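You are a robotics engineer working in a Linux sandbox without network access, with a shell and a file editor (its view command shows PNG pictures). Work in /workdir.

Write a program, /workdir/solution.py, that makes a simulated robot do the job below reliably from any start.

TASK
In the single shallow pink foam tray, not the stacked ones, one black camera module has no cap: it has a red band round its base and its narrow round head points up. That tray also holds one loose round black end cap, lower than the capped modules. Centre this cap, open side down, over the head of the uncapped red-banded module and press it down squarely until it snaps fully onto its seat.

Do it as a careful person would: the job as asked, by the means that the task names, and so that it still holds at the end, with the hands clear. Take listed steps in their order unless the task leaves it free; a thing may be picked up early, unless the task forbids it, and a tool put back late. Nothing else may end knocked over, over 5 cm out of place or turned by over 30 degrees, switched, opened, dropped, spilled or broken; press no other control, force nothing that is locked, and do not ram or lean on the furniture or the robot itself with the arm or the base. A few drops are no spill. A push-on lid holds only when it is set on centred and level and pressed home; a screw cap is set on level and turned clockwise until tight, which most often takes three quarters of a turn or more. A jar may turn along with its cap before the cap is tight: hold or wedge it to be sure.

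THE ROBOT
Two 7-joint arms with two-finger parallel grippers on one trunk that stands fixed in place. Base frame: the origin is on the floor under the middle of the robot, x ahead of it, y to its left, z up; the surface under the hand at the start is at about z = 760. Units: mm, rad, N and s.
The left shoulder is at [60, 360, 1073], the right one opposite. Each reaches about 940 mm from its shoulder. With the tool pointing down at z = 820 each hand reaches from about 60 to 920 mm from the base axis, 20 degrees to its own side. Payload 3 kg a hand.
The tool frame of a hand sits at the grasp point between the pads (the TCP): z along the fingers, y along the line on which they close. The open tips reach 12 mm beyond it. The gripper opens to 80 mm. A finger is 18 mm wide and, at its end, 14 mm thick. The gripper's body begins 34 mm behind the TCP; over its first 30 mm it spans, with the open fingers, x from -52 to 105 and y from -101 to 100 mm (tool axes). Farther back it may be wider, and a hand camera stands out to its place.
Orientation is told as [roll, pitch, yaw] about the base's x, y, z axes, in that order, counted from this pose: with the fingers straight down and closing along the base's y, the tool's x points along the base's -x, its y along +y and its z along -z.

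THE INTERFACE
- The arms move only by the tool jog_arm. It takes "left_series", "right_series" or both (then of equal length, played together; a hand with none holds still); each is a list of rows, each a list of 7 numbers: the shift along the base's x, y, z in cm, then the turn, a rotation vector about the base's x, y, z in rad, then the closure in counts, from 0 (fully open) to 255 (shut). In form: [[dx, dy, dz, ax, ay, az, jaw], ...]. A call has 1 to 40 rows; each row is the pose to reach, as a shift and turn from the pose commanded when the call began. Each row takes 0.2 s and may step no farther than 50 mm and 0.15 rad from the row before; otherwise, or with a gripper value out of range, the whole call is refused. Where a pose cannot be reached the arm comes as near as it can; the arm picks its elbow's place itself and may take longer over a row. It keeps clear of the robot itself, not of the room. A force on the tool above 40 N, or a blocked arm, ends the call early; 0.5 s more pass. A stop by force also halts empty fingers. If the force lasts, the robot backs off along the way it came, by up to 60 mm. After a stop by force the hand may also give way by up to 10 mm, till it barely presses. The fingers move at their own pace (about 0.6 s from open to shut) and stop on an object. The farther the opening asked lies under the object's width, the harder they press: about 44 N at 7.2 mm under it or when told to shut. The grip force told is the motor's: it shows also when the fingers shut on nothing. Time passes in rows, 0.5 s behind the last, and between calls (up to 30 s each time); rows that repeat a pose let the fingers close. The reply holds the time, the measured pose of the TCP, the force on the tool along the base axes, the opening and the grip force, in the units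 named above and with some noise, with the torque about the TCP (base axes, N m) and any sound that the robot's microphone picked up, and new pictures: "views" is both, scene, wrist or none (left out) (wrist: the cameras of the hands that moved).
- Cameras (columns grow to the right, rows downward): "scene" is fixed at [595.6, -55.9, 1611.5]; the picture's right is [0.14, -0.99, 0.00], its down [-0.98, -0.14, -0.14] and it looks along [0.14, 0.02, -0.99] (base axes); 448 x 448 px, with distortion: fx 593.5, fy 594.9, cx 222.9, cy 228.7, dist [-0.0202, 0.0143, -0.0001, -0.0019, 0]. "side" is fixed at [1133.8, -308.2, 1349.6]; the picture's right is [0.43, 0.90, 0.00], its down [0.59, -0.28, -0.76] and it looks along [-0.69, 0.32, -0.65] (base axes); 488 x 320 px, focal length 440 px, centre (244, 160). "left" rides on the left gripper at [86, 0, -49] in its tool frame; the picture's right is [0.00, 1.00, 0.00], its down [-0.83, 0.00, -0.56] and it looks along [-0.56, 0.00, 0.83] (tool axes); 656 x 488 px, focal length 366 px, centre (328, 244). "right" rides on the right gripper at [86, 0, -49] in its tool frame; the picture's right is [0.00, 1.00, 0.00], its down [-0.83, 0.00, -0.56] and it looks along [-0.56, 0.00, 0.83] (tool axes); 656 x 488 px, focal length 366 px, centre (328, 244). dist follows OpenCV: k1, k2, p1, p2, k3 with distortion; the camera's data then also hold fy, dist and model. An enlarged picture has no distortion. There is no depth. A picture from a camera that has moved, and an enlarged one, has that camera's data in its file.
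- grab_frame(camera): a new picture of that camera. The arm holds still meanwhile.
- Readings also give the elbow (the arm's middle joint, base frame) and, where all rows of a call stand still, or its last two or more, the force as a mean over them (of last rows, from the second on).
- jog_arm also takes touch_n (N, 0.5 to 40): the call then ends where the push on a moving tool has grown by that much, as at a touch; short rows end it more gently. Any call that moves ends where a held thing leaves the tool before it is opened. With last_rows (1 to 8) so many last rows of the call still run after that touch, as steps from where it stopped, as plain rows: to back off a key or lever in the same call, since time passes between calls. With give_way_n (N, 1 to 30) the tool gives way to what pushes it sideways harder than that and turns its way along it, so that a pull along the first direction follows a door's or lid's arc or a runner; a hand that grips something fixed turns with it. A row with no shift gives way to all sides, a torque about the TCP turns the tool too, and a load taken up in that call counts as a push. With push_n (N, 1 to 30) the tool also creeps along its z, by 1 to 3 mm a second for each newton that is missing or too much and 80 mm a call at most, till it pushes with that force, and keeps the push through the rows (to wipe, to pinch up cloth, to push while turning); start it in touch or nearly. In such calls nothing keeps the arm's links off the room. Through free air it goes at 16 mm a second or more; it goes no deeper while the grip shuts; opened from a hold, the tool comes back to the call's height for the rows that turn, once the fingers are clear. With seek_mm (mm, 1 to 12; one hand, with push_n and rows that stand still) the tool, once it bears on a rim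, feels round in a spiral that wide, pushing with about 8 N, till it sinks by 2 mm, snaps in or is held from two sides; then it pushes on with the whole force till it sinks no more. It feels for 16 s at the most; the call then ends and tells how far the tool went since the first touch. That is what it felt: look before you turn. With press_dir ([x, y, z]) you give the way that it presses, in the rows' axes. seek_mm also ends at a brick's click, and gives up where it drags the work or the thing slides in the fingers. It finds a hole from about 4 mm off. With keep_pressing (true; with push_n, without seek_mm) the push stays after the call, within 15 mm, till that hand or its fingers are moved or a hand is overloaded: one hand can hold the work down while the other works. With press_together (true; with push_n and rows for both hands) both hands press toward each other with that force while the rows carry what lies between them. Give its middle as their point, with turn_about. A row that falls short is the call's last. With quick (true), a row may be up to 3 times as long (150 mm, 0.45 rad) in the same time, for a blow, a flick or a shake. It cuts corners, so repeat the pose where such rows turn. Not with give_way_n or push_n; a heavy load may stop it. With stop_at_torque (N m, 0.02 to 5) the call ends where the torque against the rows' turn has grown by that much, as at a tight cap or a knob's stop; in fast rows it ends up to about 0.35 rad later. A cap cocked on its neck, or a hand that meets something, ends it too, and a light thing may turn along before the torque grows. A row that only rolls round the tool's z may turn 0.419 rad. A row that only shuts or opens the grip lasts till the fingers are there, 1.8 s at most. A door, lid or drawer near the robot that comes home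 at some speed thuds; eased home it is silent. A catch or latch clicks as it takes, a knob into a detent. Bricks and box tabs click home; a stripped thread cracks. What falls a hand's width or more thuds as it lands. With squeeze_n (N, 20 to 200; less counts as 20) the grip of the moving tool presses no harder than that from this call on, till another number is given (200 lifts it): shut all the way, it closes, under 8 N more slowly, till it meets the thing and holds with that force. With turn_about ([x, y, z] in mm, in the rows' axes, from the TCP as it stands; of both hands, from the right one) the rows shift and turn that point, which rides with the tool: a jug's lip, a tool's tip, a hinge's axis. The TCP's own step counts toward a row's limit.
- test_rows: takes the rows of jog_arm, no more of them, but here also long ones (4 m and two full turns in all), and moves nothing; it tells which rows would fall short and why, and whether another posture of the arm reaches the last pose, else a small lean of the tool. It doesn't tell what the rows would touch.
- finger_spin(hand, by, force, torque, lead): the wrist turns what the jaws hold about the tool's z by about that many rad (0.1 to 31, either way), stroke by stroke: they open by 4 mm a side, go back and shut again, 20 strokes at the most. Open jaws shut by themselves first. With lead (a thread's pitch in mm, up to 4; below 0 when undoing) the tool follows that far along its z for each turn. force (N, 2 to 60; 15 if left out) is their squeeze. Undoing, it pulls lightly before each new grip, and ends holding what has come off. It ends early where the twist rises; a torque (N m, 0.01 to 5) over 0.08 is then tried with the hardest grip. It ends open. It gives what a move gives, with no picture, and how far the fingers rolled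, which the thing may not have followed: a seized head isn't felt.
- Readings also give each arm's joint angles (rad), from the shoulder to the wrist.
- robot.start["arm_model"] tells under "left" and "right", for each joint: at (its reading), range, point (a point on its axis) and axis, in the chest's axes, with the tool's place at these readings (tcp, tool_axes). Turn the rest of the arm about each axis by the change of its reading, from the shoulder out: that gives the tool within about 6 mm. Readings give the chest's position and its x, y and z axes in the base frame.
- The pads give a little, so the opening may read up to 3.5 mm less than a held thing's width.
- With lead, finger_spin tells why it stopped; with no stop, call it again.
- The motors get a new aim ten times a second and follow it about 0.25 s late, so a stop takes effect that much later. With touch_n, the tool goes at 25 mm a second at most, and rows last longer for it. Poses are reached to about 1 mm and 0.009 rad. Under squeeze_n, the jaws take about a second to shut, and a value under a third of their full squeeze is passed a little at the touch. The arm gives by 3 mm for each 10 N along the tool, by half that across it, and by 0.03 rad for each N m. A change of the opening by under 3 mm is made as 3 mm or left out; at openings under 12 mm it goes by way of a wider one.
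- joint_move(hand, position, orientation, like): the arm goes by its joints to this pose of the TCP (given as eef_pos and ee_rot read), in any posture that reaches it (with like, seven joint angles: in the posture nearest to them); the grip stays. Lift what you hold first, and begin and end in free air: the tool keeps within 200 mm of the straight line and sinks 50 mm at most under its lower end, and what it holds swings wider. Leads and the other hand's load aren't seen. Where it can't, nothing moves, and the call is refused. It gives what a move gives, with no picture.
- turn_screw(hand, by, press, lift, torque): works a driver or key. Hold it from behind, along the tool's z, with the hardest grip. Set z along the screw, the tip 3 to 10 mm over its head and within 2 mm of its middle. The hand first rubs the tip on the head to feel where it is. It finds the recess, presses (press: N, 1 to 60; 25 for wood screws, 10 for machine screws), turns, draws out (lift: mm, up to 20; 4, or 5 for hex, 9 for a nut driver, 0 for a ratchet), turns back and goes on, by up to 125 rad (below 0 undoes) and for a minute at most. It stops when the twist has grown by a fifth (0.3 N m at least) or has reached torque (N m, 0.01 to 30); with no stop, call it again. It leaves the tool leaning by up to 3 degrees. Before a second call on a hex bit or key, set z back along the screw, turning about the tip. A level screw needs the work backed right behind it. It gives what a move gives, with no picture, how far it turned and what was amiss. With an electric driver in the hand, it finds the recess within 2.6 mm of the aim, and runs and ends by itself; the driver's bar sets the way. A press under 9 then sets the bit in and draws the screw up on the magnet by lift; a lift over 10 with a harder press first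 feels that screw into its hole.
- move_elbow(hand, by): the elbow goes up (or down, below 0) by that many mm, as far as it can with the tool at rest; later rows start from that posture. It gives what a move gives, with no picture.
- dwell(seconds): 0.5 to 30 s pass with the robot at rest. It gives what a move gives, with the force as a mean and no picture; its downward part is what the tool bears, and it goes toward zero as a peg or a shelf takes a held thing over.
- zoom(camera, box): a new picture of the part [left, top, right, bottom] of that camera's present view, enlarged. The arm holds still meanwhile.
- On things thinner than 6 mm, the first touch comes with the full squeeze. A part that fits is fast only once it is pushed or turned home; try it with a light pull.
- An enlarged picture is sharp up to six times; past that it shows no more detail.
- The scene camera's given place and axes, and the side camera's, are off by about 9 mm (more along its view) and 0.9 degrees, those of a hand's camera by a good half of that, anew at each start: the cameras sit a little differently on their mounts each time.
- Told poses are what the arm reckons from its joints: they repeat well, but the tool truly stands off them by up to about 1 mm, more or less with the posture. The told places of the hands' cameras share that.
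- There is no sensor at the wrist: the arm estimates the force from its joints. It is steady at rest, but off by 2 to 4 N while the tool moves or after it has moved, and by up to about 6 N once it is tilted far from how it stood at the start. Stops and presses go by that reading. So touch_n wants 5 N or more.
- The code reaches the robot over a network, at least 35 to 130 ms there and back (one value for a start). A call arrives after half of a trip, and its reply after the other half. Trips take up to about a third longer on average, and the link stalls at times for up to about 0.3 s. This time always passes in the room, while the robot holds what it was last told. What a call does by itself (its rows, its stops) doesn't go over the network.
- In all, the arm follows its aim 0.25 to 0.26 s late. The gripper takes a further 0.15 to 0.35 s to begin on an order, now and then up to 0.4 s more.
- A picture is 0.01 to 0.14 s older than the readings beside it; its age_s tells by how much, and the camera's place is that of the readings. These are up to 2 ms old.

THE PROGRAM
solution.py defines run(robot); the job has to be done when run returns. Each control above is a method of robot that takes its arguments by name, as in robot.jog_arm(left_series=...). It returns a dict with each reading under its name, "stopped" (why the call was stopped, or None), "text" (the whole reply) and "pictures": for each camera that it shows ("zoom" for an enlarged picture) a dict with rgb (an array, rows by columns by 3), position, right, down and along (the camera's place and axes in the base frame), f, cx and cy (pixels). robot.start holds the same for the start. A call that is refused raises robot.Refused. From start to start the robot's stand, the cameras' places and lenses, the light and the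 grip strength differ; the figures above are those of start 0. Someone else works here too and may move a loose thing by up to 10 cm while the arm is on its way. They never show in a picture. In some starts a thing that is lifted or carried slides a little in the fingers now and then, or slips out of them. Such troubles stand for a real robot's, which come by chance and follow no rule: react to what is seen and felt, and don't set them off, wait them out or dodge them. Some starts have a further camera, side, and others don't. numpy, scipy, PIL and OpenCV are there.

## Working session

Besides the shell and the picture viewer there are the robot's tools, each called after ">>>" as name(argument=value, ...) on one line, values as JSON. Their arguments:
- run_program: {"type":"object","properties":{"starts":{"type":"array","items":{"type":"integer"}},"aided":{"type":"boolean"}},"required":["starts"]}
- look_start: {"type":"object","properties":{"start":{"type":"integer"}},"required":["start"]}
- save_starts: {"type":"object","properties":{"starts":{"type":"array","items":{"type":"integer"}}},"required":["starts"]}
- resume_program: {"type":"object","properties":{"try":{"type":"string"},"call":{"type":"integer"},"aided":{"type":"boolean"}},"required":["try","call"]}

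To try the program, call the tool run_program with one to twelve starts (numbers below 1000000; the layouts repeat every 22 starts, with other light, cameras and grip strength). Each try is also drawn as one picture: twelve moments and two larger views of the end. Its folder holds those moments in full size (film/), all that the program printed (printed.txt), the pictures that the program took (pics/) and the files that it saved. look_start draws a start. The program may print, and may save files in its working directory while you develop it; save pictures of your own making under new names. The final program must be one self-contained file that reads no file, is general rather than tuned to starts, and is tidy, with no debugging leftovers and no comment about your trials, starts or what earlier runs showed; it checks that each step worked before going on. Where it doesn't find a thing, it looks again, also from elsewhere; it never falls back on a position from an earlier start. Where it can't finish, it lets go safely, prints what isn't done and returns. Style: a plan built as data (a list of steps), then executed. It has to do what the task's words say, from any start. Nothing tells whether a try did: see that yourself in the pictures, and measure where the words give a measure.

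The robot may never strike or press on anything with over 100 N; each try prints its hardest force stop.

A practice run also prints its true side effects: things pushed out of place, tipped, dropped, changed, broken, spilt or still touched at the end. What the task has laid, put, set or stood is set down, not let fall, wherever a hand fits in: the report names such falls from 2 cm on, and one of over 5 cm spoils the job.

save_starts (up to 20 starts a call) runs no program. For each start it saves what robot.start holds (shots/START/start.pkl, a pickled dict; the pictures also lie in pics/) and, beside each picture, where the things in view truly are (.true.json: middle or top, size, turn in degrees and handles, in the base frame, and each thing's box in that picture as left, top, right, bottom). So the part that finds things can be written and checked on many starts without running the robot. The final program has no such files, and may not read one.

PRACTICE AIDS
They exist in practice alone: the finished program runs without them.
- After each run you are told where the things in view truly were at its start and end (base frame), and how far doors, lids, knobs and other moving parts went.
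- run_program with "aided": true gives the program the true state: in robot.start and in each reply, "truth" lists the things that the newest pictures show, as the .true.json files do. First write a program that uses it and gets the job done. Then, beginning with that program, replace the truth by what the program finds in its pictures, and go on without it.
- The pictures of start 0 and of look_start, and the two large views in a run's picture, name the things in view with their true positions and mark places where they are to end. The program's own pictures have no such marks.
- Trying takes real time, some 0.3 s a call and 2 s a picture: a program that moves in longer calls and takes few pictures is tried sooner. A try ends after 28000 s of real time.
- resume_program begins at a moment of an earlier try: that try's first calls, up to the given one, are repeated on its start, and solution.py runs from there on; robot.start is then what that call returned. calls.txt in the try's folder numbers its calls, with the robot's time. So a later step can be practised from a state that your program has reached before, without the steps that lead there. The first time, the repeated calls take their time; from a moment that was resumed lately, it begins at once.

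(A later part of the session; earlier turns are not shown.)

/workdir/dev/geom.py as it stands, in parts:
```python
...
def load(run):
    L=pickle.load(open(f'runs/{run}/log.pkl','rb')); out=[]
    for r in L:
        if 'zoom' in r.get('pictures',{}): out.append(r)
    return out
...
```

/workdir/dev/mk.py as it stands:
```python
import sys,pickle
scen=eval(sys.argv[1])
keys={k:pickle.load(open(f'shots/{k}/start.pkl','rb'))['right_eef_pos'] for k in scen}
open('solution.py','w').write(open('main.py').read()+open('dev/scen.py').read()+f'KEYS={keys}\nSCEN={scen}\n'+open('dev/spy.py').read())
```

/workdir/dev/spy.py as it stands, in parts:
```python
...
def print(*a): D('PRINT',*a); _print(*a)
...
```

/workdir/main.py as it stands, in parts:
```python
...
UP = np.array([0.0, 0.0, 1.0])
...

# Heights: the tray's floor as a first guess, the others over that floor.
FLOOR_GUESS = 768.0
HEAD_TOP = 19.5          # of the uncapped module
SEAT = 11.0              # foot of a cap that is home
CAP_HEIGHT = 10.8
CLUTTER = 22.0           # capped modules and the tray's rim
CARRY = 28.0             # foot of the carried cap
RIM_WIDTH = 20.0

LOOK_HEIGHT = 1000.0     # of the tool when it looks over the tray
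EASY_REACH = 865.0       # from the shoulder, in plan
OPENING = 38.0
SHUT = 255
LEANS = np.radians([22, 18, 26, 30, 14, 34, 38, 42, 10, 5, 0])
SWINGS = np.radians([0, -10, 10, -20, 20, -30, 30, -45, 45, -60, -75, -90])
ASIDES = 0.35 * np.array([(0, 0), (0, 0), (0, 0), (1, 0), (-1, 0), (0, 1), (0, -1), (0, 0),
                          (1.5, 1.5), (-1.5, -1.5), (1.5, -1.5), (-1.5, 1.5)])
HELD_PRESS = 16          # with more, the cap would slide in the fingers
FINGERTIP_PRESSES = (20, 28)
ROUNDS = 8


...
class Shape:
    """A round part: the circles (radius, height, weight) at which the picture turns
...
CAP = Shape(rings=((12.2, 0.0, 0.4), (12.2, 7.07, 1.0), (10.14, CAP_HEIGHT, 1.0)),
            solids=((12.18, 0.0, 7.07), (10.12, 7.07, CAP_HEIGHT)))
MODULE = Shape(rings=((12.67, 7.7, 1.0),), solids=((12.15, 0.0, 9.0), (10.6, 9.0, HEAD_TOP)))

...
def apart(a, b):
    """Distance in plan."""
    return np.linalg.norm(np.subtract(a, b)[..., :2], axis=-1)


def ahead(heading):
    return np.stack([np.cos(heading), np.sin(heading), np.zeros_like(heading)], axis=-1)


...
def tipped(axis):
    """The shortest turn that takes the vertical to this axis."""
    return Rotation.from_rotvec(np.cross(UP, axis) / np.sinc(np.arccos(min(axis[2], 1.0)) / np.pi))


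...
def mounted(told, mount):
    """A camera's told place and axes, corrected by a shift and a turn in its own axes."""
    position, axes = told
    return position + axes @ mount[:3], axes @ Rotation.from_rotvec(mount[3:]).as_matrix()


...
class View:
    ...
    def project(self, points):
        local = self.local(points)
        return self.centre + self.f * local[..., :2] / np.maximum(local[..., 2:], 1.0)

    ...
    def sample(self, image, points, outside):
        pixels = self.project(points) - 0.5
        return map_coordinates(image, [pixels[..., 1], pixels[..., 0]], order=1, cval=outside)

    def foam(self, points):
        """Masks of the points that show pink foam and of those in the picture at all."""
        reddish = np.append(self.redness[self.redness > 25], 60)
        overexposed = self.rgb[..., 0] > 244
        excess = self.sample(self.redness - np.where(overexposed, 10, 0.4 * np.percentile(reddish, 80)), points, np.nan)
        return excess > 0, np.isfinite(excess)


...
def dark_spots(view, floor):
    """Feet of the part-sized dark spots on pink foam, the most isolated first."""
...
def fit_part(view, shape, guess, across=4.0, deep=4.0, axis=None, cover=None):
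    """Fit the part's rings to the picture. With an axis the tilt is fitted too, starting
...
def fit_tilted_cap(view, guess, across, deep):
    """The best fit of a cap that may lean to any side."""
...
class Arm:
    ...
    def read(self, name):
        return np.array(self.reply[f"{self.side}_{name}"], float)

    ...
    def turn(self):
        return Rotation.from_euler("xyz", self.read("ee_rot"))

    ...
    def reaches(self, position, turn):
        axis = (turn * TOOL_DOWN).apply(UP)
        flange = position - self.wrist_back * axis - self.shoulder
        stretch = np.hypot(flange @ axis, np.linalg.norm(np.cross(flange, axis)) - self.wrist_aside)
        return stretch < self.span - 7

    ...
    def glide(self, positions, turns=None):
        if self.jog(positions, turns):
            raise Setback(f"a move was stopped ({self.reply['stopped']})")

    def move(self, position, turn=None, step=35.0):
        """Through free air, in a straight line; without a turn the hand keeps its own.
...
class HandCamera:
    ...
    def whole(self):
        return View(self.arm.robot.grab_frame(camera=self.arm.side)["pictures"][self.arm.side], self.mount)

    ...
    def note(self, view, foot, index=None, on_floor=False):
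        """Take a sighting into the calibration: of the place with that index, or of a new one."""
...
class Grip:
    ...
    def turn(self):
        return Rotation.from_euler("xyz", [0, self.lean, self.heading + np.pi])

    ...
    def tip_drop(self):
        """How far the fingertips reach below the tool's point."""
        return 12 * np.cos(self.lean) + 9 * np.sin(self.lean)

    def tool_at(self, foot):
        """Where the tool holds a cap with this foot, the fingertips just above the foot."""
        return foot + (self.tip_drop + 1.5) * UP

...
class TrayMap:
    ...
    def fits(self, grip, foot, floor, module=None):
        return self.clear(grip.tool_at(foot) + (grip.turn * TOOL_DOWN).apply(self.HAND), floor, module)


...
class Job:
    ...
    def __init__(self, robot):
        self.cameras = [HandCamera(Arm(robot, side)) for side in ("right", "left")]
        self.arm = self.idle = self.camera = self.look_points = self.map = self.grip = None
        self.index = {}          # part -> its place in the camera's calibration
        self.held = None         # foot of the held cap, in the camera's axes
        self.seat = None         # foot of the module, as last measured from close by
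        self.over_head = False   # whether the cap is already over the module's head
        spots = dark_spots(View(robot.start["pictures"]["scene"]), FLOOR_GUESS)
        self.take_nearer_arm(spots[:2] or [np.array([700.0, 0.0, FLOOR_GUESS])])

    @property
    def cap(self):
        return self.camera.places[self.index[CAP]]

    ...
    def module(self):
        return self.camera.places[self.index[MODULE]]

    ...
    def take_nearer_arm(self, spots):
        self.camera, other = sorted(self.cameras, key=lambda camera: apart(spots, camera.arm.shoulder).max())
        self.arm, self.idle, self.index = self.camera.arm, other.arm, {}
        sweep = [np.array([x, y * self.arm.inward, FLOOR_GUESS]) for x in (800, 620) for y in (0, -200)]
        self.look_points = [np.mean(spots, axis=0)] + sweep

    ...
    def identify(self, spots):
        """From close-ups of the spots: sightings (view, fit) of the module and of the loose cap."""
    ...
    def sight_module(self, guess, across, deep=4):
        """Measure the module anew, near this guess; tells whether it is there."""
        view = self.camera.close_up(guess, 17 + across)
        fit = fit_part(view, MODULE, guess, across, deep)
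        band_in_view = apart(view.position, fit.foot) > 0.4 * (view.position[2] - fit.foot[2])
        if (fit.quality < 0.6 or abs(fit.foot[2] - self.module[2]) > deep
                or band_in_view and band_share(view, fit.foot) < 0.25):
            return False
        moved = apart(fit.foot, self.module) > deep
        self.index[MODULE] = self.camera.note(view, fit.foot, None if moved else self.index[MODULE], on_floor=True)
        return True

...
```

View /workdir/runs/026_start109/film.png

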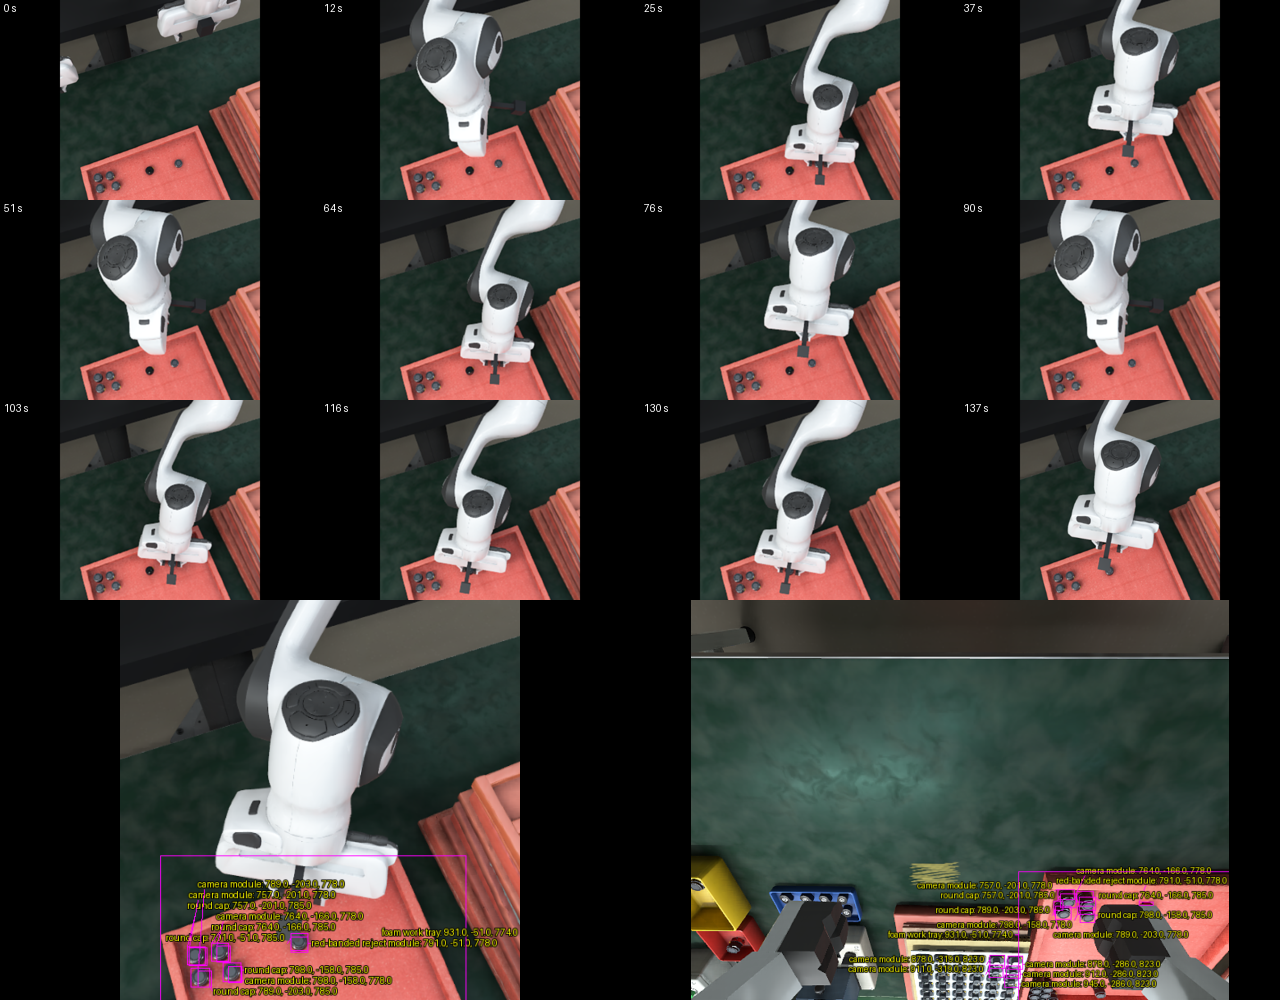

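```bash
cd /workdir; grep -v "mount\|band" runs/026_start109/detail.txt | cut -c1-190 | head -150; ls runs/026_start109
```

```text
STEP park the idle arm None 
#1 t1.2 r [551.7, -243.9, 999.9] [0.0, 0.0, 0.0] F [-0.3, 0.7, -0.8] w 80.1 q4 2.309   
#2 t3.4 r [409.5, -380.0, 1073.4] [0.002, 0.0, 0.0] F [0.8, 0.2, -0.6] w 80.1 q4 2.658   
STEP find the module and the loose cap None 
#3 t5.7 l [689.9, 31.4, 999.3] [0.0, 0.002, 0.002] F [0.2, 0.0, 0.0] w 80.1 q4 1.438   
     fit CAP [773.84 -48.65 788.68] tilt [-4.9 -1.9] q 0.36
     fit CAP [776.49 -50.76 783.1 ] tilt [4.8 2.2] q 0.32
     fit CAP [771.5  -47.93 791.  ] tilt [-8.2 -5.7] q 0.3
     fit CAP [777.82 -52.3  781.2 ] tilt [ 8.4 14.3] q 0.34
     fit MOD [790.41 -57.18 763.02] tilt [0. 0.] q 0.9
     fit CAP [799.23  32.94 764.93] tilt [ 0.4 -0.6] q 0.76
STEP keep to this arm None 
STEP map the tray from above None 
#7 t11.8 l [718.4, 21.9, 977.9] [0.0, 0.29, -1.981] F [-0.1, -0.2, 0.0] w 80.1 q4 1.216   
#8 t15.5 l [741.8, 14.7, 960.3] [-0.003, 0.523, 2.67] F [-0.3, 0.2, -0.2] w 80.1 q4 1.663   
     fit CAP [802.33  44.04 768.52] tilt [0. 0.] q 0.68
     fit MOD [789.38 -50.83 765.49] tilt [0. 0.] q 0.92
STEP choose a grip None 
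STEP go over the cap [-23.  22.] 
#12 t18.0 l [785.9, 44.6, 894.2] [0.005, 0.384, 2.73] F [-0.5, -0.1, 0.2] w 37.6 q4 1.424   
     fit CAP [799.23  39.35 767.2 ] tilt [0. 0.] q 0.89
#14 t19.9 l [799.1, 39.5, 813.2] [0.005, 0.384, 2.73] F [-0.2, 0.6, 1.4] w 37.6 q4 1.281   
     fit CAP [798.41  39.48 769.04] tilt [0. 0.] q 0.87
STEP grasp the cap [-23.  22.] 
#16 t21.6 l [799.5, 39.4, 793.2] [0.005, 0.384, 2.73] F [-1.1, 0.1, -0.2] w 37.6 q4 1.255   
     fit CAP [799.29  39.39 769.41] tilt [0. 0.] q 0.9
#18 t25.3 l [799.4, 39.4, 782.6] [0.003, 0.384, 2.73] F [0.5, 0.7, 1.6] w 37.6 q4 1.241 {'touch_n': 6}  stopped in row 15 (left hand): the force on the tool changed by as much as was a
#19 t27.1 l [798.8, 39.5, 784.0] [0.005, 0.384, 2.73] F [-0.5, -0.3, -0.3] w 37.6 q4 1.246   
#20 t29.2 l [798.8, 39.4, 784.1] [0.005, 0.384, 2.73] F [-0.5, -0.3, -0.3] w 24.9 q4 1.246   
STEP lift the cap [-23.  22.] 
#21 t31.0 l [798.0, 39.1, 812.0] [0.005, 0.384, 2.73] F [-0.3, 0.0, 0.7] w 24.9 q4 1.286   
     fit CAP [797.82  37.22 797.81] tilt [-1.3 -0.6] q 0.74
STEP carry the cap to the module [-23.  22.] 
#23 t32.1 l [785.6, 5.5, 811.2] [-0.003, 0.384, 2.686] F [-1.4, 0.8, 0.2] w 0.0 q4 1.265   stopped in row 3 (left hand): the held thing left the tool; the commanded pose i
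PRINT could not carry the cap to the module: a move was stopped (stopped in row 3 (left hand): the held thing left the tool; the commanded pose is now the measured one)
STEP come to rest [-23.  22.] 
#24 t33.7 l [785.6, 5.6, 811.4] [-0.001, 0.384, 2.686] F [-1.1, 1.0, 0.1] w 0.0 q4 1.265   
STEP take the hand away [-23.  22.] 
#25 t35.2 l [785.4, 5.7, 836.2] [-0.001, 0.384, 2.686] F [0.0, -0.2, 0.5] w 0.0 q4 1.292   
#26 t37.0 l [750.8, 22.8, 940.0] [-0.001, 0.384, 2.686] F [0.1, 0.2, 0.5] w 0.0 q4 1.548   
STEP park the idle arm [-23.  22.] 
STEP find the module and the loose cap [-23.  22.] 
#27 t41.0 l [714.0, 28.9, 972.3] [-0.003, 0.17, -1.62] F [1.0, 0.7, 0.0] w 0.0 q4 1.204   
#28 t44.7 l [684.7, 34.5, 1000.2] [0.0, 0.0, 0.0] F [0.7, 1.1, 0.3] w 0.0 q4 1.473   
     fit CAP [778.35 -45.56 785.8 ] tilt [-4.4  1.3] q 0.32
     fit CAP [776.57 -44.6  787.43] tilt [4.8 2.1] q 0.32
     fit CAP [784.12 -48.05 777.87] tilt [-0.1  0.6] q 0.35
     fit CAP [778.16 -46.27 785.29] tilt [ 7.8 14.4] q 0.32
     fit MOD [791.17 -51.21 766.97] tilt [0. 0.] q 0.9
     fit CAP [793.53  28.42 769.12] tilt [0.8 0.1] q 0.71
STEP keep to this arm [-23.  22.] 
STEP map the tray from above [-23.  22.] 
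#32 t50.8 l [713.9, 24.1, 977.6] [-0.004, 0.286, -1.984] F [-1.5, 0.0, -0.2] w 0.0 q4 1.253   
#33 t54.5 l [738.8, 15.4, 960.5] [-0.002, 0.522, 2.672] F [-0.2, -0.4, -0.1] w 0.0 q4 1.679   
     fit CAP [794.31  28.46 769.79] tilt [0. 0.] q 0.81
     fit MOD [790.23 -50.61 767.24] tilt [0. 0.] q 0.9
STEP choose a grip [-23.  22.] 
STEP go over the cap [-24.  22.] 
#37 t57.1 l [779.8, 34.7, 895.6] [-0.003, 0.382, 2.718] F [-0.5, 0.7, -0.4] w 38.1 q4 1.431   
     fit CAP [794.13  28.36 768.33] tilt [0. 0.] q 0.88
#39 t58.9 l [793.9, 28.3, 813.4] [-0.003, 0.382, 2.716] F [0.3, -0.3, -0.1] w 38.1 q4 1.283   
     fit CAP [793.76  28.46 768.09] tilt [0. 0.] q 0.88
STEP grasp the cap [-24.  22.] 
#41 t60.6 l [793.9, 28.3, 792.4] [-0.003, 0.382, 2.718] F [-0.8, -0.1, 0.1] w 38.1 q4 1.258   
     fit CAP [793.74  28.92 767.91] tilt [0. 0.] q 0.91
#43 t64.2 l [793.2, 28.6, 782.7] [-0.003, 0.382, 2.718] F [-0.7, 0.2, 1.3] w 38.1 q4 1.246 {'touch_n': 6}  stopped in row 15 (left hand): the force on the tool changed by as much as was a
#44 t66.0 l [794.7, 28.0, 783.9] [-0.003, 0.382, 2.718] F [-0.1, -0.5, 1.6] w 38.1 q4 1.241   
#45 t68.1 l [794.6, 28.0, 783.9] [-0.003, 0.382, 2.718] F [-0.1, -0.5, 1.6] w 23.1 q4 1.241   
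STEP lift the cap [-24.  22.] 
#46 t69.9 l [794.9, 27.8, 811.3] [-0.003, 0.382, 2.718] F [-0.4, 0.4, -0.6] w 23.1 q4 1.274   
     fit CAP [793.48  26.33 796.53] tilt [-1.7  0.8] q 0.69
STEP carry the cap to the module [-24.  22.] 
#48 t71.0 l [782.9, -4.3, 811.3] [-0.002, 0.382, 2.677] F [0.6, 1.0, 0.8] w 0.0 q4 1.253   stopped in row 3 (left hand): the held thing left the tool; the commanded pose i
PRINT could not carry the cap to the module: a move was stopped (stopped in row 3 (left hand): the held thing left the tool; the commanded pose is now the measured one)
STEP come to rest [-24.  22.] 
#49 t72.5 l [782.9, -4.3, 811.2] [-0.002, 0.382, 2.677] F [1.0, 0.3, 1.3] w 0.0 q4 1.253   
STEP take the hand away [-24.  22.] 
#50 t74.1 l [782.6, -4.3, 836.0] [-0.002, 0.382, 2.677] F [-1.3, 0.0, 0.3] w 0.0 q4 1.278   
#51 t75.8 l [748.1, 13.4, 940.0] [-0.002, 0.382, 2.677] F [1.5, 1.0, -0.6] w 0.0 q4 1.541   
STEP park the idle arm [-24.  22.] 
STEP find the module and the loose cap [-24.  22.] 
#52 t79.8 l [712.3, 21.8, 972.6] [0.001, 0.169, -1.628] F [0.7, -0.5, -0.2] w 0.0 q4 1.201   
#53 t83.5 l [682.7, 28.6, 1000.2] [-0.004, 0.002, 0.003] F [0.5, 0.2, 0.3] w 0.0 q4 1.468   
     fit CAP [790.59  20.85 769.66] tilt [ 0.5 -0.5] q 0.73
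     fit CAP [774.67 -43.5  792.15] tilt [-4.3 -1.6] q 0.34
     fit CAP [776.34 -44.94 788.39] tilt [5.1 2.4] q 0.33
     fit CAP [778.13 -46.59 785.96] tilt [ 8.3 14.6] q 0.37
     fit MOD [791.26 -51.13 767.75] tilt [0. 0.] q 0.9
STEP keep to this arm [-24.  22.] 
STEP map the tray from above [-24.  22.] 
#57 t89.6 l [712.7, 19.7, 978.0] [-0.002, 0.29, -1.983] F [-0.5, -1.3, -1.2] w 0.0 q4 1.246   
#58 t93.4 l [737.3, 12.7, 960.1] [-0.002, 0.527, 2.667] F [-0.4, -0.1, 1.6] w 0.0 q4 1.684   
     fit CAP [791.24  20.8  769.71] tilt [0. 0.] q 0.85
     fit MOD [790.3  -50.71 767.03] tilt [0. 0.] q 0.91
STEP choose a grip [-24.  22.] 
STEP go over the cap [-25.  22.] 
#62 t96.0 l [776.7, 27.3, 895.2] [0.003, 0.382, 2.704] F [0.2, -0.6, -1.2] w 38.1 q4 1.433   
     fit CAP [791.5   21.04 768.53] tilt [0. 0.] q 0.87
#64 t97.9 l [791.0, 20.8, 813.0] [0.002, 0.382, 2.704] F [-0.1, 0.4, 0.5] w 38.1 q4 1.281   
     fit CAP [790.88  21.06 768.22] tilt [0. 0.] q 0.87
STEP grasp the cap [-25.  22.] 
#66 t99.6 l [791.0, 20.4, 792.9] [0.002, 0.382, 2.704] F [-0.8, 0.3, 0.4] w 38.1 q4 1.255   
     fit CAP [790.63  21.1  768.07] tilt [0. 0.] q 0.91
#68 t103.2 l [791.2, 20.5, 782.9] [0.002, 0.382, 2.706] F [-1.5, 0.4, 1.3] w 38.1 q4 1.241 {'touch_n': 6}  stopped in row 14 (left hand): the force on the tool changed by as much as was a
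#69 t105.0 l [791.4, 21.6, 784.2] [0.002, 0.382, 2.704] F [-0.8, 0.0, 0.7] w 38.1 q4 1.246   
#70 t107.0 l [791.4, 21.7, 784.1] [0.002, 0.382, 2.704] F [-0.8, 0.0, 0.6] w 23.3 q4 1.246   
STEP lift the cap [-25.  22.] 
#71 t108.7 l [791.2, 22.2, 811.5] [0.002, 0.382, 2.704] F [0.1, -0.4, -0.9] w 23.3 q4 1.281   
     fit CAP [790.89  20.82 797.33] tilt [-1.8 -1.2] q 0.7
STEP carry the cap to the module [-25.  22.] 
#73 t110.8 l [769.2, -38.7, 809.9] [0.002, 0.382, 2.63] F [0.6, -0.7, 0.7] w 23.3 q4 1.225   
     fit MOD [789.18 -50.45 768.63] tilt [0. 0.] q 1.0
STEP centre the cap and set it over the head [-29.  22.] 
     fit CAP [769.02 -40.61 795.88] tilt [-1.7 -1.3] q 0.71
#76 t112.9 l [789.0, -51.0, 805.5] [0.002, 0.382, 2.63] F [-0.3, -0.7, 1.0] w 23.3 q4 1.037   
     fit CAP [788.39 -52.56 791.1 ] tilt [-1.1 -1.7] q 0.61
     fit MOD [789.12 -50.85 768.38] tilt [0. 0.] q 1.0
   PAIR out/side/up [ 0.2  -1.85 22.72] tilt [-0.2 -2. ] seat [789.12 -50.85 768.38] 
#78 t114.2 l [790.1, -48.6, 806.6] [0.036, 0.379, 2.642] F [-1.2, -0.4, 1.1] w 23.3 q4 1.038   
     fit CAP [789.16 -50.51 792.48] tilt [-0.  -0.2] q 0.62
     fit MOD [789.11 -50.8  768.38] tilt [0. 0.] q 1.0
   PAIR out/side/up [-0.1   0.28 24.1 ] tilt [ 0.  -0.2] seat [789.11 -50.8  768.38] 
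#80 t116.2 l [789.8, -48.7, 803.7] [0.036, 0.379, 2.642] F [-1.0, 0.4, 0.2] w 23.3 q4 1.035   
     fit CAP [789.27 -50.41 788.67] tilt [-0.1 -0.1] q 0.63
     fit MOD [789.4  -50.85 768.38] tilt [0. 0.] q 1.0
   PAIR out/side/up [-0.33  0.32 20.29] tilt [-0.  -0.1] seat [789.4  -50.85 768.38] 
#82 t118.1 l [789.7, -49.3, 804.2] [0.036, 0.379, 2.642] F [0.4, 0.7, 1.0] w 23.3 q4 1.035   
     fit CAP [788.77 -51.18 789.85] tilt [-0.1 -0.1] q 0.62
     fit MOD [789.1  -50.85 768.38] tilt [0. 0.] q 1.0
   PAIR out/side/up [-0.13 -0.45 21.47] tilt [ 0.  -0.2] seat [789.1  -50.85 768.38] 
#84 t120.0 l [789.8, -49.1, 804.3] [0.036, 0.379, 2.642] F [0.3, 0.2, 0.9] w 23.3 q4 1.035   
     fit CAP [788.91 -51.   789.99] tilt [-0.2 -0.2] q 0.62
     fit MOD [789.09 -50.84 768.38] tilt [0. 0.] q 1.0
   PAIR out/side/up [-0.08 -0.23 21.61] tilt [-0.1 -0.2] seat [789.09 -50.84 768.38] 
#86 t121.6 l [790.1, -49.0, 800.7] [0.036, 0.379, 2.642] F [-0.1, 0.9, 0.1] w 23.3 q4 1.028 {'touch_n': 6}  
#87 t122.3 l [789.7, -48.9, 799.4] [0.036, 0.379, 2.642] F [-0.7, 0.6, 0.7] w 23.3 q4 1.026 {'touch_n': 6}  
#88 t123.1 l [789.6, -49.1, 798.2] [0.036, 0.379, 2.642] F [-0.5, -0.3, 0.9] w 23.3 q4 1.026 {'touch_n': 6}  
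#89 t123.8 l [789.7, -49.0, 797.3] [0.036, 0.379, 2.642] F [-0.5, -1.0, 0.8] w 23.3 q4 1.025 {'touch_n': 6}  
#90 t125.2 l [789.9, -49.2, 795.2] [0.036, 0.379, 2.642] F [-1.3, -1.3, 2.8] w 23.3 q4 1.018 {'touch_n': 6}  
   SLIP True lag 1.0
     fit CAP [789.09 -51.1  780.85] tilt [-0.2  0. ] q 0.64
STEP press the cap home and open the fingers [-29.  22.] 
#92 t127.5 l [791.3, -49.7, 793.6] [0.037, 0.388, 2.644] F [-1.8, -1.3, 15.1] w 23.3 q4 1.009 {'push_n': 16, 'press_dir': [0, 0, -1]} snap 
#93 t130.3 l [790.9, -49.7, 794.1] [0.037, 0.388, 2.644] F [-0.5, -2.0, 0.6] w 38.3 q4 1.016   
STEP confirm that the cap is seated [-29.  22.] 
#94 t131.5 l [789.4, -48.6, 806.7] [0.038, 0.379, 2.644] F [-0.2, -0.3, 0.5] w 38.3 q4 1.042   
#95 t132.6 l [790.7, -50.0, 817.8] [0.038, 0.379, 2.644] F [-0.5, -0.3, -0.2] w 38.3 q4 1.044   
     fit CAP [790.26 -51.74 779.68] tilt [ 0.1 -0.1] q 0.84
PRINT cap +0.3 mm over its seat, tilted 0.2 degrees, snap heard
STEP come to rest [-29.  22.] 
calls.txt
detail.txt
film
film.png
log.pkl
pics
printed.txt
solution.py
```

```bash
cd /workdir; cp main.py dev/main_v2.py; awk 'length>108{print FILENAME": "FNR": "length": "$0}' main.py; python -m pyflakes main.py 2>&1 | head; python - <<'E'
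import ast,re
src=open('/workdir/main.py').read()
t=ast.parse(src)
names=set()
for n in ast.walk(t):
    if isinstance(n,(ast.FunctionDef,ast.ClassDef)): names.add(n.name)
    if isinstance(n,ast.Name) and isinstance(n.ctx,ast.Store): names.add(n.id)
    if isinstance(n,ast.Attribute) and isinstance(n.ctx,ast.Store): names.add(n.attr)
    if isinstance(n,ast.alias): names.add(n.asname or n.name)
for k in sorted(names):
    if len(re.findall(r'\b'+re.escape(k)+r'\b',src))<2: print('once:',k)
E
```

```text
main.py: 130: 120:         excess = self.sample(self.redness - np.where(overexposed, 10, 0.4 * np.percentile(reddish, 80)), points, np.nan)
main.py: 255: 109:         return np.sum((view.project(at + tipped(up).apply(points)) - edges) * normals, axis=1)[found] / scale
main.py: 289: 111:     band = foot + 12.67 * ahead(facing + np.linspace(-0.8, 0.8, 25)) + np.linspace(2, 6, 5)[:, None, None] * UP
main.py: 367: 116:             count = np.ceil(max(np.linalg.norm(position - self.aim) / step, np.linalg.norm(last - first) / 0.12, 1))
main.py: 371: 111:                 self.glide(positions[rows], None if turn is None else Rotation.from_euler("xyz", angles[rows]))
main.py: 412: 111:         return mounted((self.arm.position + turn.apply(self.offset), turn.as_matrix() @ self.axes), self.mount)
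main.py: 448: 114:             errors = [mount[:3] / 6, mount[3:] / 0.01, (places[self.on_floor, 2] - self.floor) / self.floor_doubt]
main.py: 495: 114:         return point + self.tip_drop * UP - (12 * np.sin(self.lean) - 9 * np.cos(self.lean)) * ahead(self.heading)
main.py: 514: 118:         things = ~view.foam(self.grid + SEAT * UP)[0] & (apart(self.grid, cap) > 19) & (apart(self.grid, module) > 19)
main.py: 529: 111:             heights = np.where(apart(points, module) < 13 + self.MARGIN, np.maximum(heights, CLUTTER), heights)
main.py: 583: 109:         self.camera, other = sorted(self.cameras, key=lambda camera: apart(spots, camera.arm.shoulder).max())
main.py: 626: 114:             spots = [spot for spot in dark_spots(camera.whole(), camera.floor) if apart(spot, arm.shoulder) < 950]
main.py: 644: 123:         fit = fit_tilted_cap(view, self.cap, across, deep) if self.stacked else fit_part(view, CAP, self.cap, across, deep)
main.py: 659: 115:         self.index[MODULE] = self.camera.note(view, fit.foot, None if moved else self.index[MODULE], on_floor=True)
main.py: 678: 117:             if self.arm.reaches(grip.tool_at(foot), grip.turn) and self.map.fits(grip, foot, self.module[2], beside):
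main.py: 786: 121:                 arm.move(self.seat + hover + 3 * UP + level.apply(arm.position - cap.foot), level * arm.aim_turn, step=5)
python3.13: No module named pyflakes
once: run
```

```bash
cd /workdir; python - <<'E'
s=open('main.py').read()
def rep(a,b):
    global s
    assert s.count(a)==1,(s.count(a),a)
    s=s.replace(a,b)
rep('''# Heights: the tray's floor as a first guess, the others over that floor.
FLOOR_GUESS = 768.0
HEAD_TOP = 19.5          # of the uncapped module
SEAT = 11.0              # foot of a cap that is home
CAP_HEIGHT = 10.8
CLUTTER = 22.0           # capped modules and the tray's rim
CARRY = 28.0             # foot of the carried cap
RIM_WIDTH = 20.0

LOOK_HEIGHT = 1000.0     # of the tool when it looks over the tray
EASY_REACH = 865.0       # from the shoulder, in plan
OPENING = 38.0
SHUT = 255
LEANS = np.radians([22, 18, 26, 30, 14, 34, 38, 42, 10, 5, 0])
SWINGS = np.radians([0, -10, 10, -20, 20, -30, 30, -45, 45, -60, -75, -90])
ASIDES = 0.35 * np.array([(0, 0), (0, 0), (0, 0), (1, 0), (-1, 0), (0, 1), (0, -1), (0, 0),
                          (1.5, 1.5), (-1.5, -1.5), (1.5, -1.5), (-1.5, 1.5)])
HELD_PRESS = 16          # with more, the cap would slide in the fingers
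FINGERTIP_PRESSES = (20, 28)
ROUNDS = 8
''','''TABLE = 760.0
FLOOR_GUESS = TABLE + 8  # the tray's floor, until the fingers have felt it

# Heights over the tray's floor
HEAD_TOP = 19.5          # of the uncapped module
SEAT = 11.0              # foot of a cap that is home
CAP_HEIGHT = 10.8
CLUTTER = 22.0           # capped modules and the tray's rim
CARRY = 28.0             # foot of the carried cap

RIM_WIDTH = 20.0
BAND_RADIUS = 12.67
TIP_LENGTH = 12.0        # of the fingers beyond the tool's point
TIP_HALF_WIDTH = 9.0
OPENING = 38.0           # of the fingers beside the cap
SHUT = 255

LOOK_HEIGHT = TABLE + 240    # of the tool when it looks over the tray
EASY_REACH = 865.0           # from the shoulder, in plan
HELD_PRESS = 16              # with more, the cap would slide in the fingers
FINGERTIP_PRESSES = (20, 28)
ROUNDS = 8

# Choices, each list in the order in which it is tried
SWEEP = [(800, 0), (800, 200), (620, 0), (620, 200)]    # places to search: ahead, to the arm's own side
LEANS = np.radians([22, 18, 26, 30, 14, 34, 38, 42, 10, 5, 0])
SWINGS = np.radians([0, -10, 10, -20, 20, -30, 30, -45, 45, -60, -75, -90])
ASIDES = 0.35 * np.array([(0, 0), (0, 0), (0, 0), (1, 0), (-1, 0), (0, 1), (0, -1), (0, 0),
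                          (1.5, 1.5), (-1.5, -1.5), (1.5, -1.5), (-1.5, 1.5)])
''')
rep('''MODULE = Shape(rings=((12.67, 7.7, 1.0),), solids=((12.15, 0.0, 9.0), (10.6, 9.0, HEAD_TOP)))''',
    '''MODULE = Shape(rings=((BAND_RADIUS, 7.7, 1.0),), solids=((12.15, 0.0, 9.0), (10.6, 9.0, HEAD_TOP)))''')
rep('''        overexposed = self.rgb[..., 0] > 244
        excess = self.sample(self.redness - np.where(overexposed, 10, 0.4 * np.percentile(reddish, 80)), points, np.nan)
''','''        overexposed = self.rgb[..., 0] > 244
        threshold = np.where(overexposed, 10, 0.4 * np.percentile(reddish, 80))
        excess = self.sample(self.redness - threshold, points, np.nan)
''')
rep('''        return np.sum((view.project(at + tipped(up).apply(points)) - edges) * normals, axis=1)[found] / scale
''','''        errors = view.project(at + tipped(up).apply(points)) - edges
        return np.sum(errors * normals, axis=1)[found] / scale
''')
rep('''    band = foot + 12.67 * ahead(facing + np.linspace(-0.8, 0.8, 25)) + np.linspace(2, 6, 5)[:, None, None] * UP
''','''    heights = np.linspace(2, 6, 5)[:, None, None] * UP
    band = foot + BAND_RADIUS * ahead(facing + np.linspace(-0.8, 0.8, 25)) + heights
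''')
rep('''            count = np.ceil(max(np.linalg.norm(position - self.aim) / step, np.linalg.norm(last - first) / 0.12, 1))
            parts = np.minimum(np.arange(1, count + 3) / count, 1)[:, None]
            positions, angles = self.aim + parts * (position - self.aim), first + parts * (last - first)
            for rows in np.array_split(np.arange(len(parts)), np.ceil(len(parts) / 22)):
                self.glide(positions[rows], None if turn is None else Rotation.from_euler("xyz", angles[rows]))
''','''            shift, swing = position - self.aim, last - first
            count = np.ceil(max(np.linalg.norm(shift) / step, np.linalg.norm(swing) / 0.12, 1))
            parts = np.minimum(np.arange(1, count + 3) / count, 1)[:, None]
            positions, turns = self.aim + parts * shift, Rotation.from_euler("xyz", first + parts * swing)
            for rows in np.array_split(np.arange(len(parts)), np.ceil(len(parts) / 22)):
                self.glide(positions[rows], None if turn is None else turns[rows])
''')
rep('''        return mounted((self.arm.position + turn.apply(self.offset), turn.as_matrix() @ self.axes), self.mount)
''','''        told = self.arm.position + turn.apply(self.offset), turn.as_matrix() @ self.axes
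        return mounted(told, self.mount)
''')
rep('''            errors = [mount[:3] / 6, mount[3:] / 0.01, (places[self.on_floor, 2] - self.floor) / self.floor_doubt]
''','''            off_floor = places[self.on_floor, 2] - self.floor
            errors = [mount[:3] / 6, mount[3:] / 0.01, off_floor / self.floor_doubt]
''')
rep('''        return 12 * np.cos(self.lean) + 9 * np.sin(self.lean)
''','''        return TIP_LENGTH * np.cos(self.lean) + TIP_HALF_WIDTH * np.sin(self.lean)
''')
rep('''        return point + self.tip_drop * UP - (12 * np.sin(self.lean) - 9 * np.cos(self.lean)) * ahead(self.heading)
''','''        lead = TIP_LENGTH * np.sin(self.lean) - TIP_HALF_WIDTH * np.cos(self.lean)
        return point + self.tip_drop * UP - lead * ahead(self.heading)
''')
rep('''        things = ~view.foam(self.grid + SEAT * UP)[0] & (apart(self.grid, cap) > 19) & (apart(self.grid, module) > 19)
''','''        parts = np.minimum(apart(self.grid, cap), apart(self.grid, module)) <= 19
        things = ~view.foam(self.grid + SEAT * UP)[0] & ~parts
''')
rep('''            heights = np.where(apart(points, module) < 13 + self.MARGIN, np.maximum(heights, CLUTTER), heights)
''','''            over_module = apart(points, module) < 13 + self.MARGIN
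            heights = np.where(over_module, np.maximum(heights, CLUTTER), heights)
''')
rep('''        self.camera, other = sorted(self.cameras, key=lambda camera: apart(spots, camera.arm.shoulder).max())
''','''        self.camera, other = sorted(self.cameras, key=lambda one: apart(spots, one.arm.shoulder).max())
''')
rep('''        sweep = [np.array([x, y * self.arm.inward, FLOOR_GUESS]) for x in (800, 620) for y in (0, -200)]
''','''        sweep = [np.array([x, -y * self.arm.inward, FLOOR_GUESS]) for x, y in SWEEP]
''')
rep('''        self.take_nearer_arm(spots[:2] or [np.array([700.0, 0.0, FLOOR_GUESS])])
''','''        self.take_nearer_arm(spots[:2] or [np.r_[np.mean(SWEEP, axis=0)[0], 0, FLOOR_GUESS]])
''')
rep('''            spots = [spot for spot in dark_spots(camera.whole(), camera.floor) if apart(spot, arm.shoulder) < 950]
            found = self.identify(spots[:10])
''','''            spots = dark_spots(camera.whole(), camera.floor)
            found = self.identify([spot for spot in spots if apart(spot, arm.shoulder) < 950][:10])
''')
rep('''        fit = fit_tilted_cap(view, self.cap, across, deep) if self.stacked else fit_part(view, CAP, self.cap, across, deep)
''','''        if self.stacked:
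            fit = fit_tilted_cap(view, self.cap, across, deep)
        else:
            fit = fit_part(view, CAP, self.cap, across, deep)
''')
rep('''        moved = apart(fit.foot, self.module) > deep
        self.index[MODULE] = self.camera.note(view, fit.foot, None if moved else self.index[MODULE], on_floor=True)
''','''        same_place = self.index[MODULE] if apart(fit.foot, self.module) <= deep else None
        self.index[MODULE] = self.camera.note(view, fit.foot, same_place, on_floor=True)
''')
rep('''            if self.arm.reaches(grip.tool_at(foot), grip.turn) and self.map.fits(grip, foot, self.module[2], beside):
''','''            if (self.arm.reaches(grip.tool_at(foot), grip.turn)
                    and self.map.fits(grip, foot, self.module[2], beside)):
''')
rep('''                arm.move(self.seat + hover + 3 * UP + level.apply(arm.position - cap.foot), level * arm.aim_turn, step=5)
''','''                tool = self.seat + hover + 3 * UP + level.apply(arm.position - cap.foot)
                arm.move(tool, level * arm.aim_turn, step=5)
''')
open('main.py','w').write(s)
E
awk 'length>108{print FILENAME": "FNR": "length": "$0}' main.py; cat dev/replay.py
```

```text
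"""Smoke test: feed logged replies (in order, by call name) to solution.py."""
import pickle,sys,runpy,os,tempfile
st,L=pickle.load(open(sys.argv[1]+'/log.pkl','rb'))
path=os.path.abspath(sys.argv[2] if len(sys.argv)>2 else 'solution.py')
class End(BaseException): pass
class R:
    class Refused(Exception): pass
    start=st; i=0
    def __getattr__(s,name):
        def call(**kw):
            while R.i<len(L) and L[R.i][0]!=name: R.i+=1
            if R.i>=len(L): raise End
            R.i+=1; return L[R.i-1][2]
        return call
os.chdir('/tmp')
try: runpy.run_path(path)['run'](R())
except End: print('log ended')
print('used',R.i,'of',len(L))
```

```bash
cd /workdir; python - <<'E'
s=open('main.py').read()
a='[np.r_[np.mean(SWEEP, axis=0)[0], 0, FLOOR_GUESS]]'
assert s.count(a)==1
open('main.py','w').write(s.replace(a,'[np.r_[SWEEP[0], FLOOR_GUESS]]'))
E
cat > dev/same.py <<'E'
"""Replay a log and compare the program's calls with the logged ones."""
import pickle,sys,runpy,numpy as np
for d in sys.argv[1:]:
    st,L=pickle.load(open(d+'/log.pkl','rb'))
    class R:
        class Refused(Exception): pass
        start=st; i=0; worst=0
        def __getattr__(s,name):
            def call(**kw):
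                n,k,r=L[R.i]; R.i+=1
                assert n==name and set(k)==set(kw),(R.i,n,name)
                for key in k:
                    if not isinstance(k[key],str): R.worst=max(R.worst,np.abs(np.subtract(k[key],kw[key])).max())
                return r
            return call
    runpy.run_path('main.py')['run'](R()); print(d,R.i,len(L),R.worst)
E
python dev/same.py runs/026_start109 runs/026_start110 runs/026_start111
```

```text
could not carry the cap to the module: a move was stopped (stopped in row 3 (left hand): the held thing left the tool; the commanded pose is now the measured one)
could not carry the cap to the module: a move was stopped (stopped in row 3 (left hand): the held thing left the tool; the commanded pose is now the measured one)
cap +0.3 mm over its seat, tilted 0.2 degrees, snap heard
done: the cap is snapped onto the red-banded module
runs/026_start109 99 99 0
cap +0.3 mm over its seat, tilted 0.5 degrees, snap heard
done: the cap is snapped onto the red-banded module
runs/026_start110 57 57 0
cap +0.1 mm over its seat, tilted 0.5 degrees, snap heard
done: the cap is snapped onto the red-banded module
runs/026_start111 43 43 0
```

```bash
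cd /workdir; python dev/mk.py "{12:('drop_at',-7,0,26),13:('drop_at',-11,0,28),14:('drop_at',-14,0,28),15:('drop_at',-17,0,30),16:('drop_at',-20,0,30),17:('drop_at',-22.5,0,30)}"
```

```text
(no output)
```

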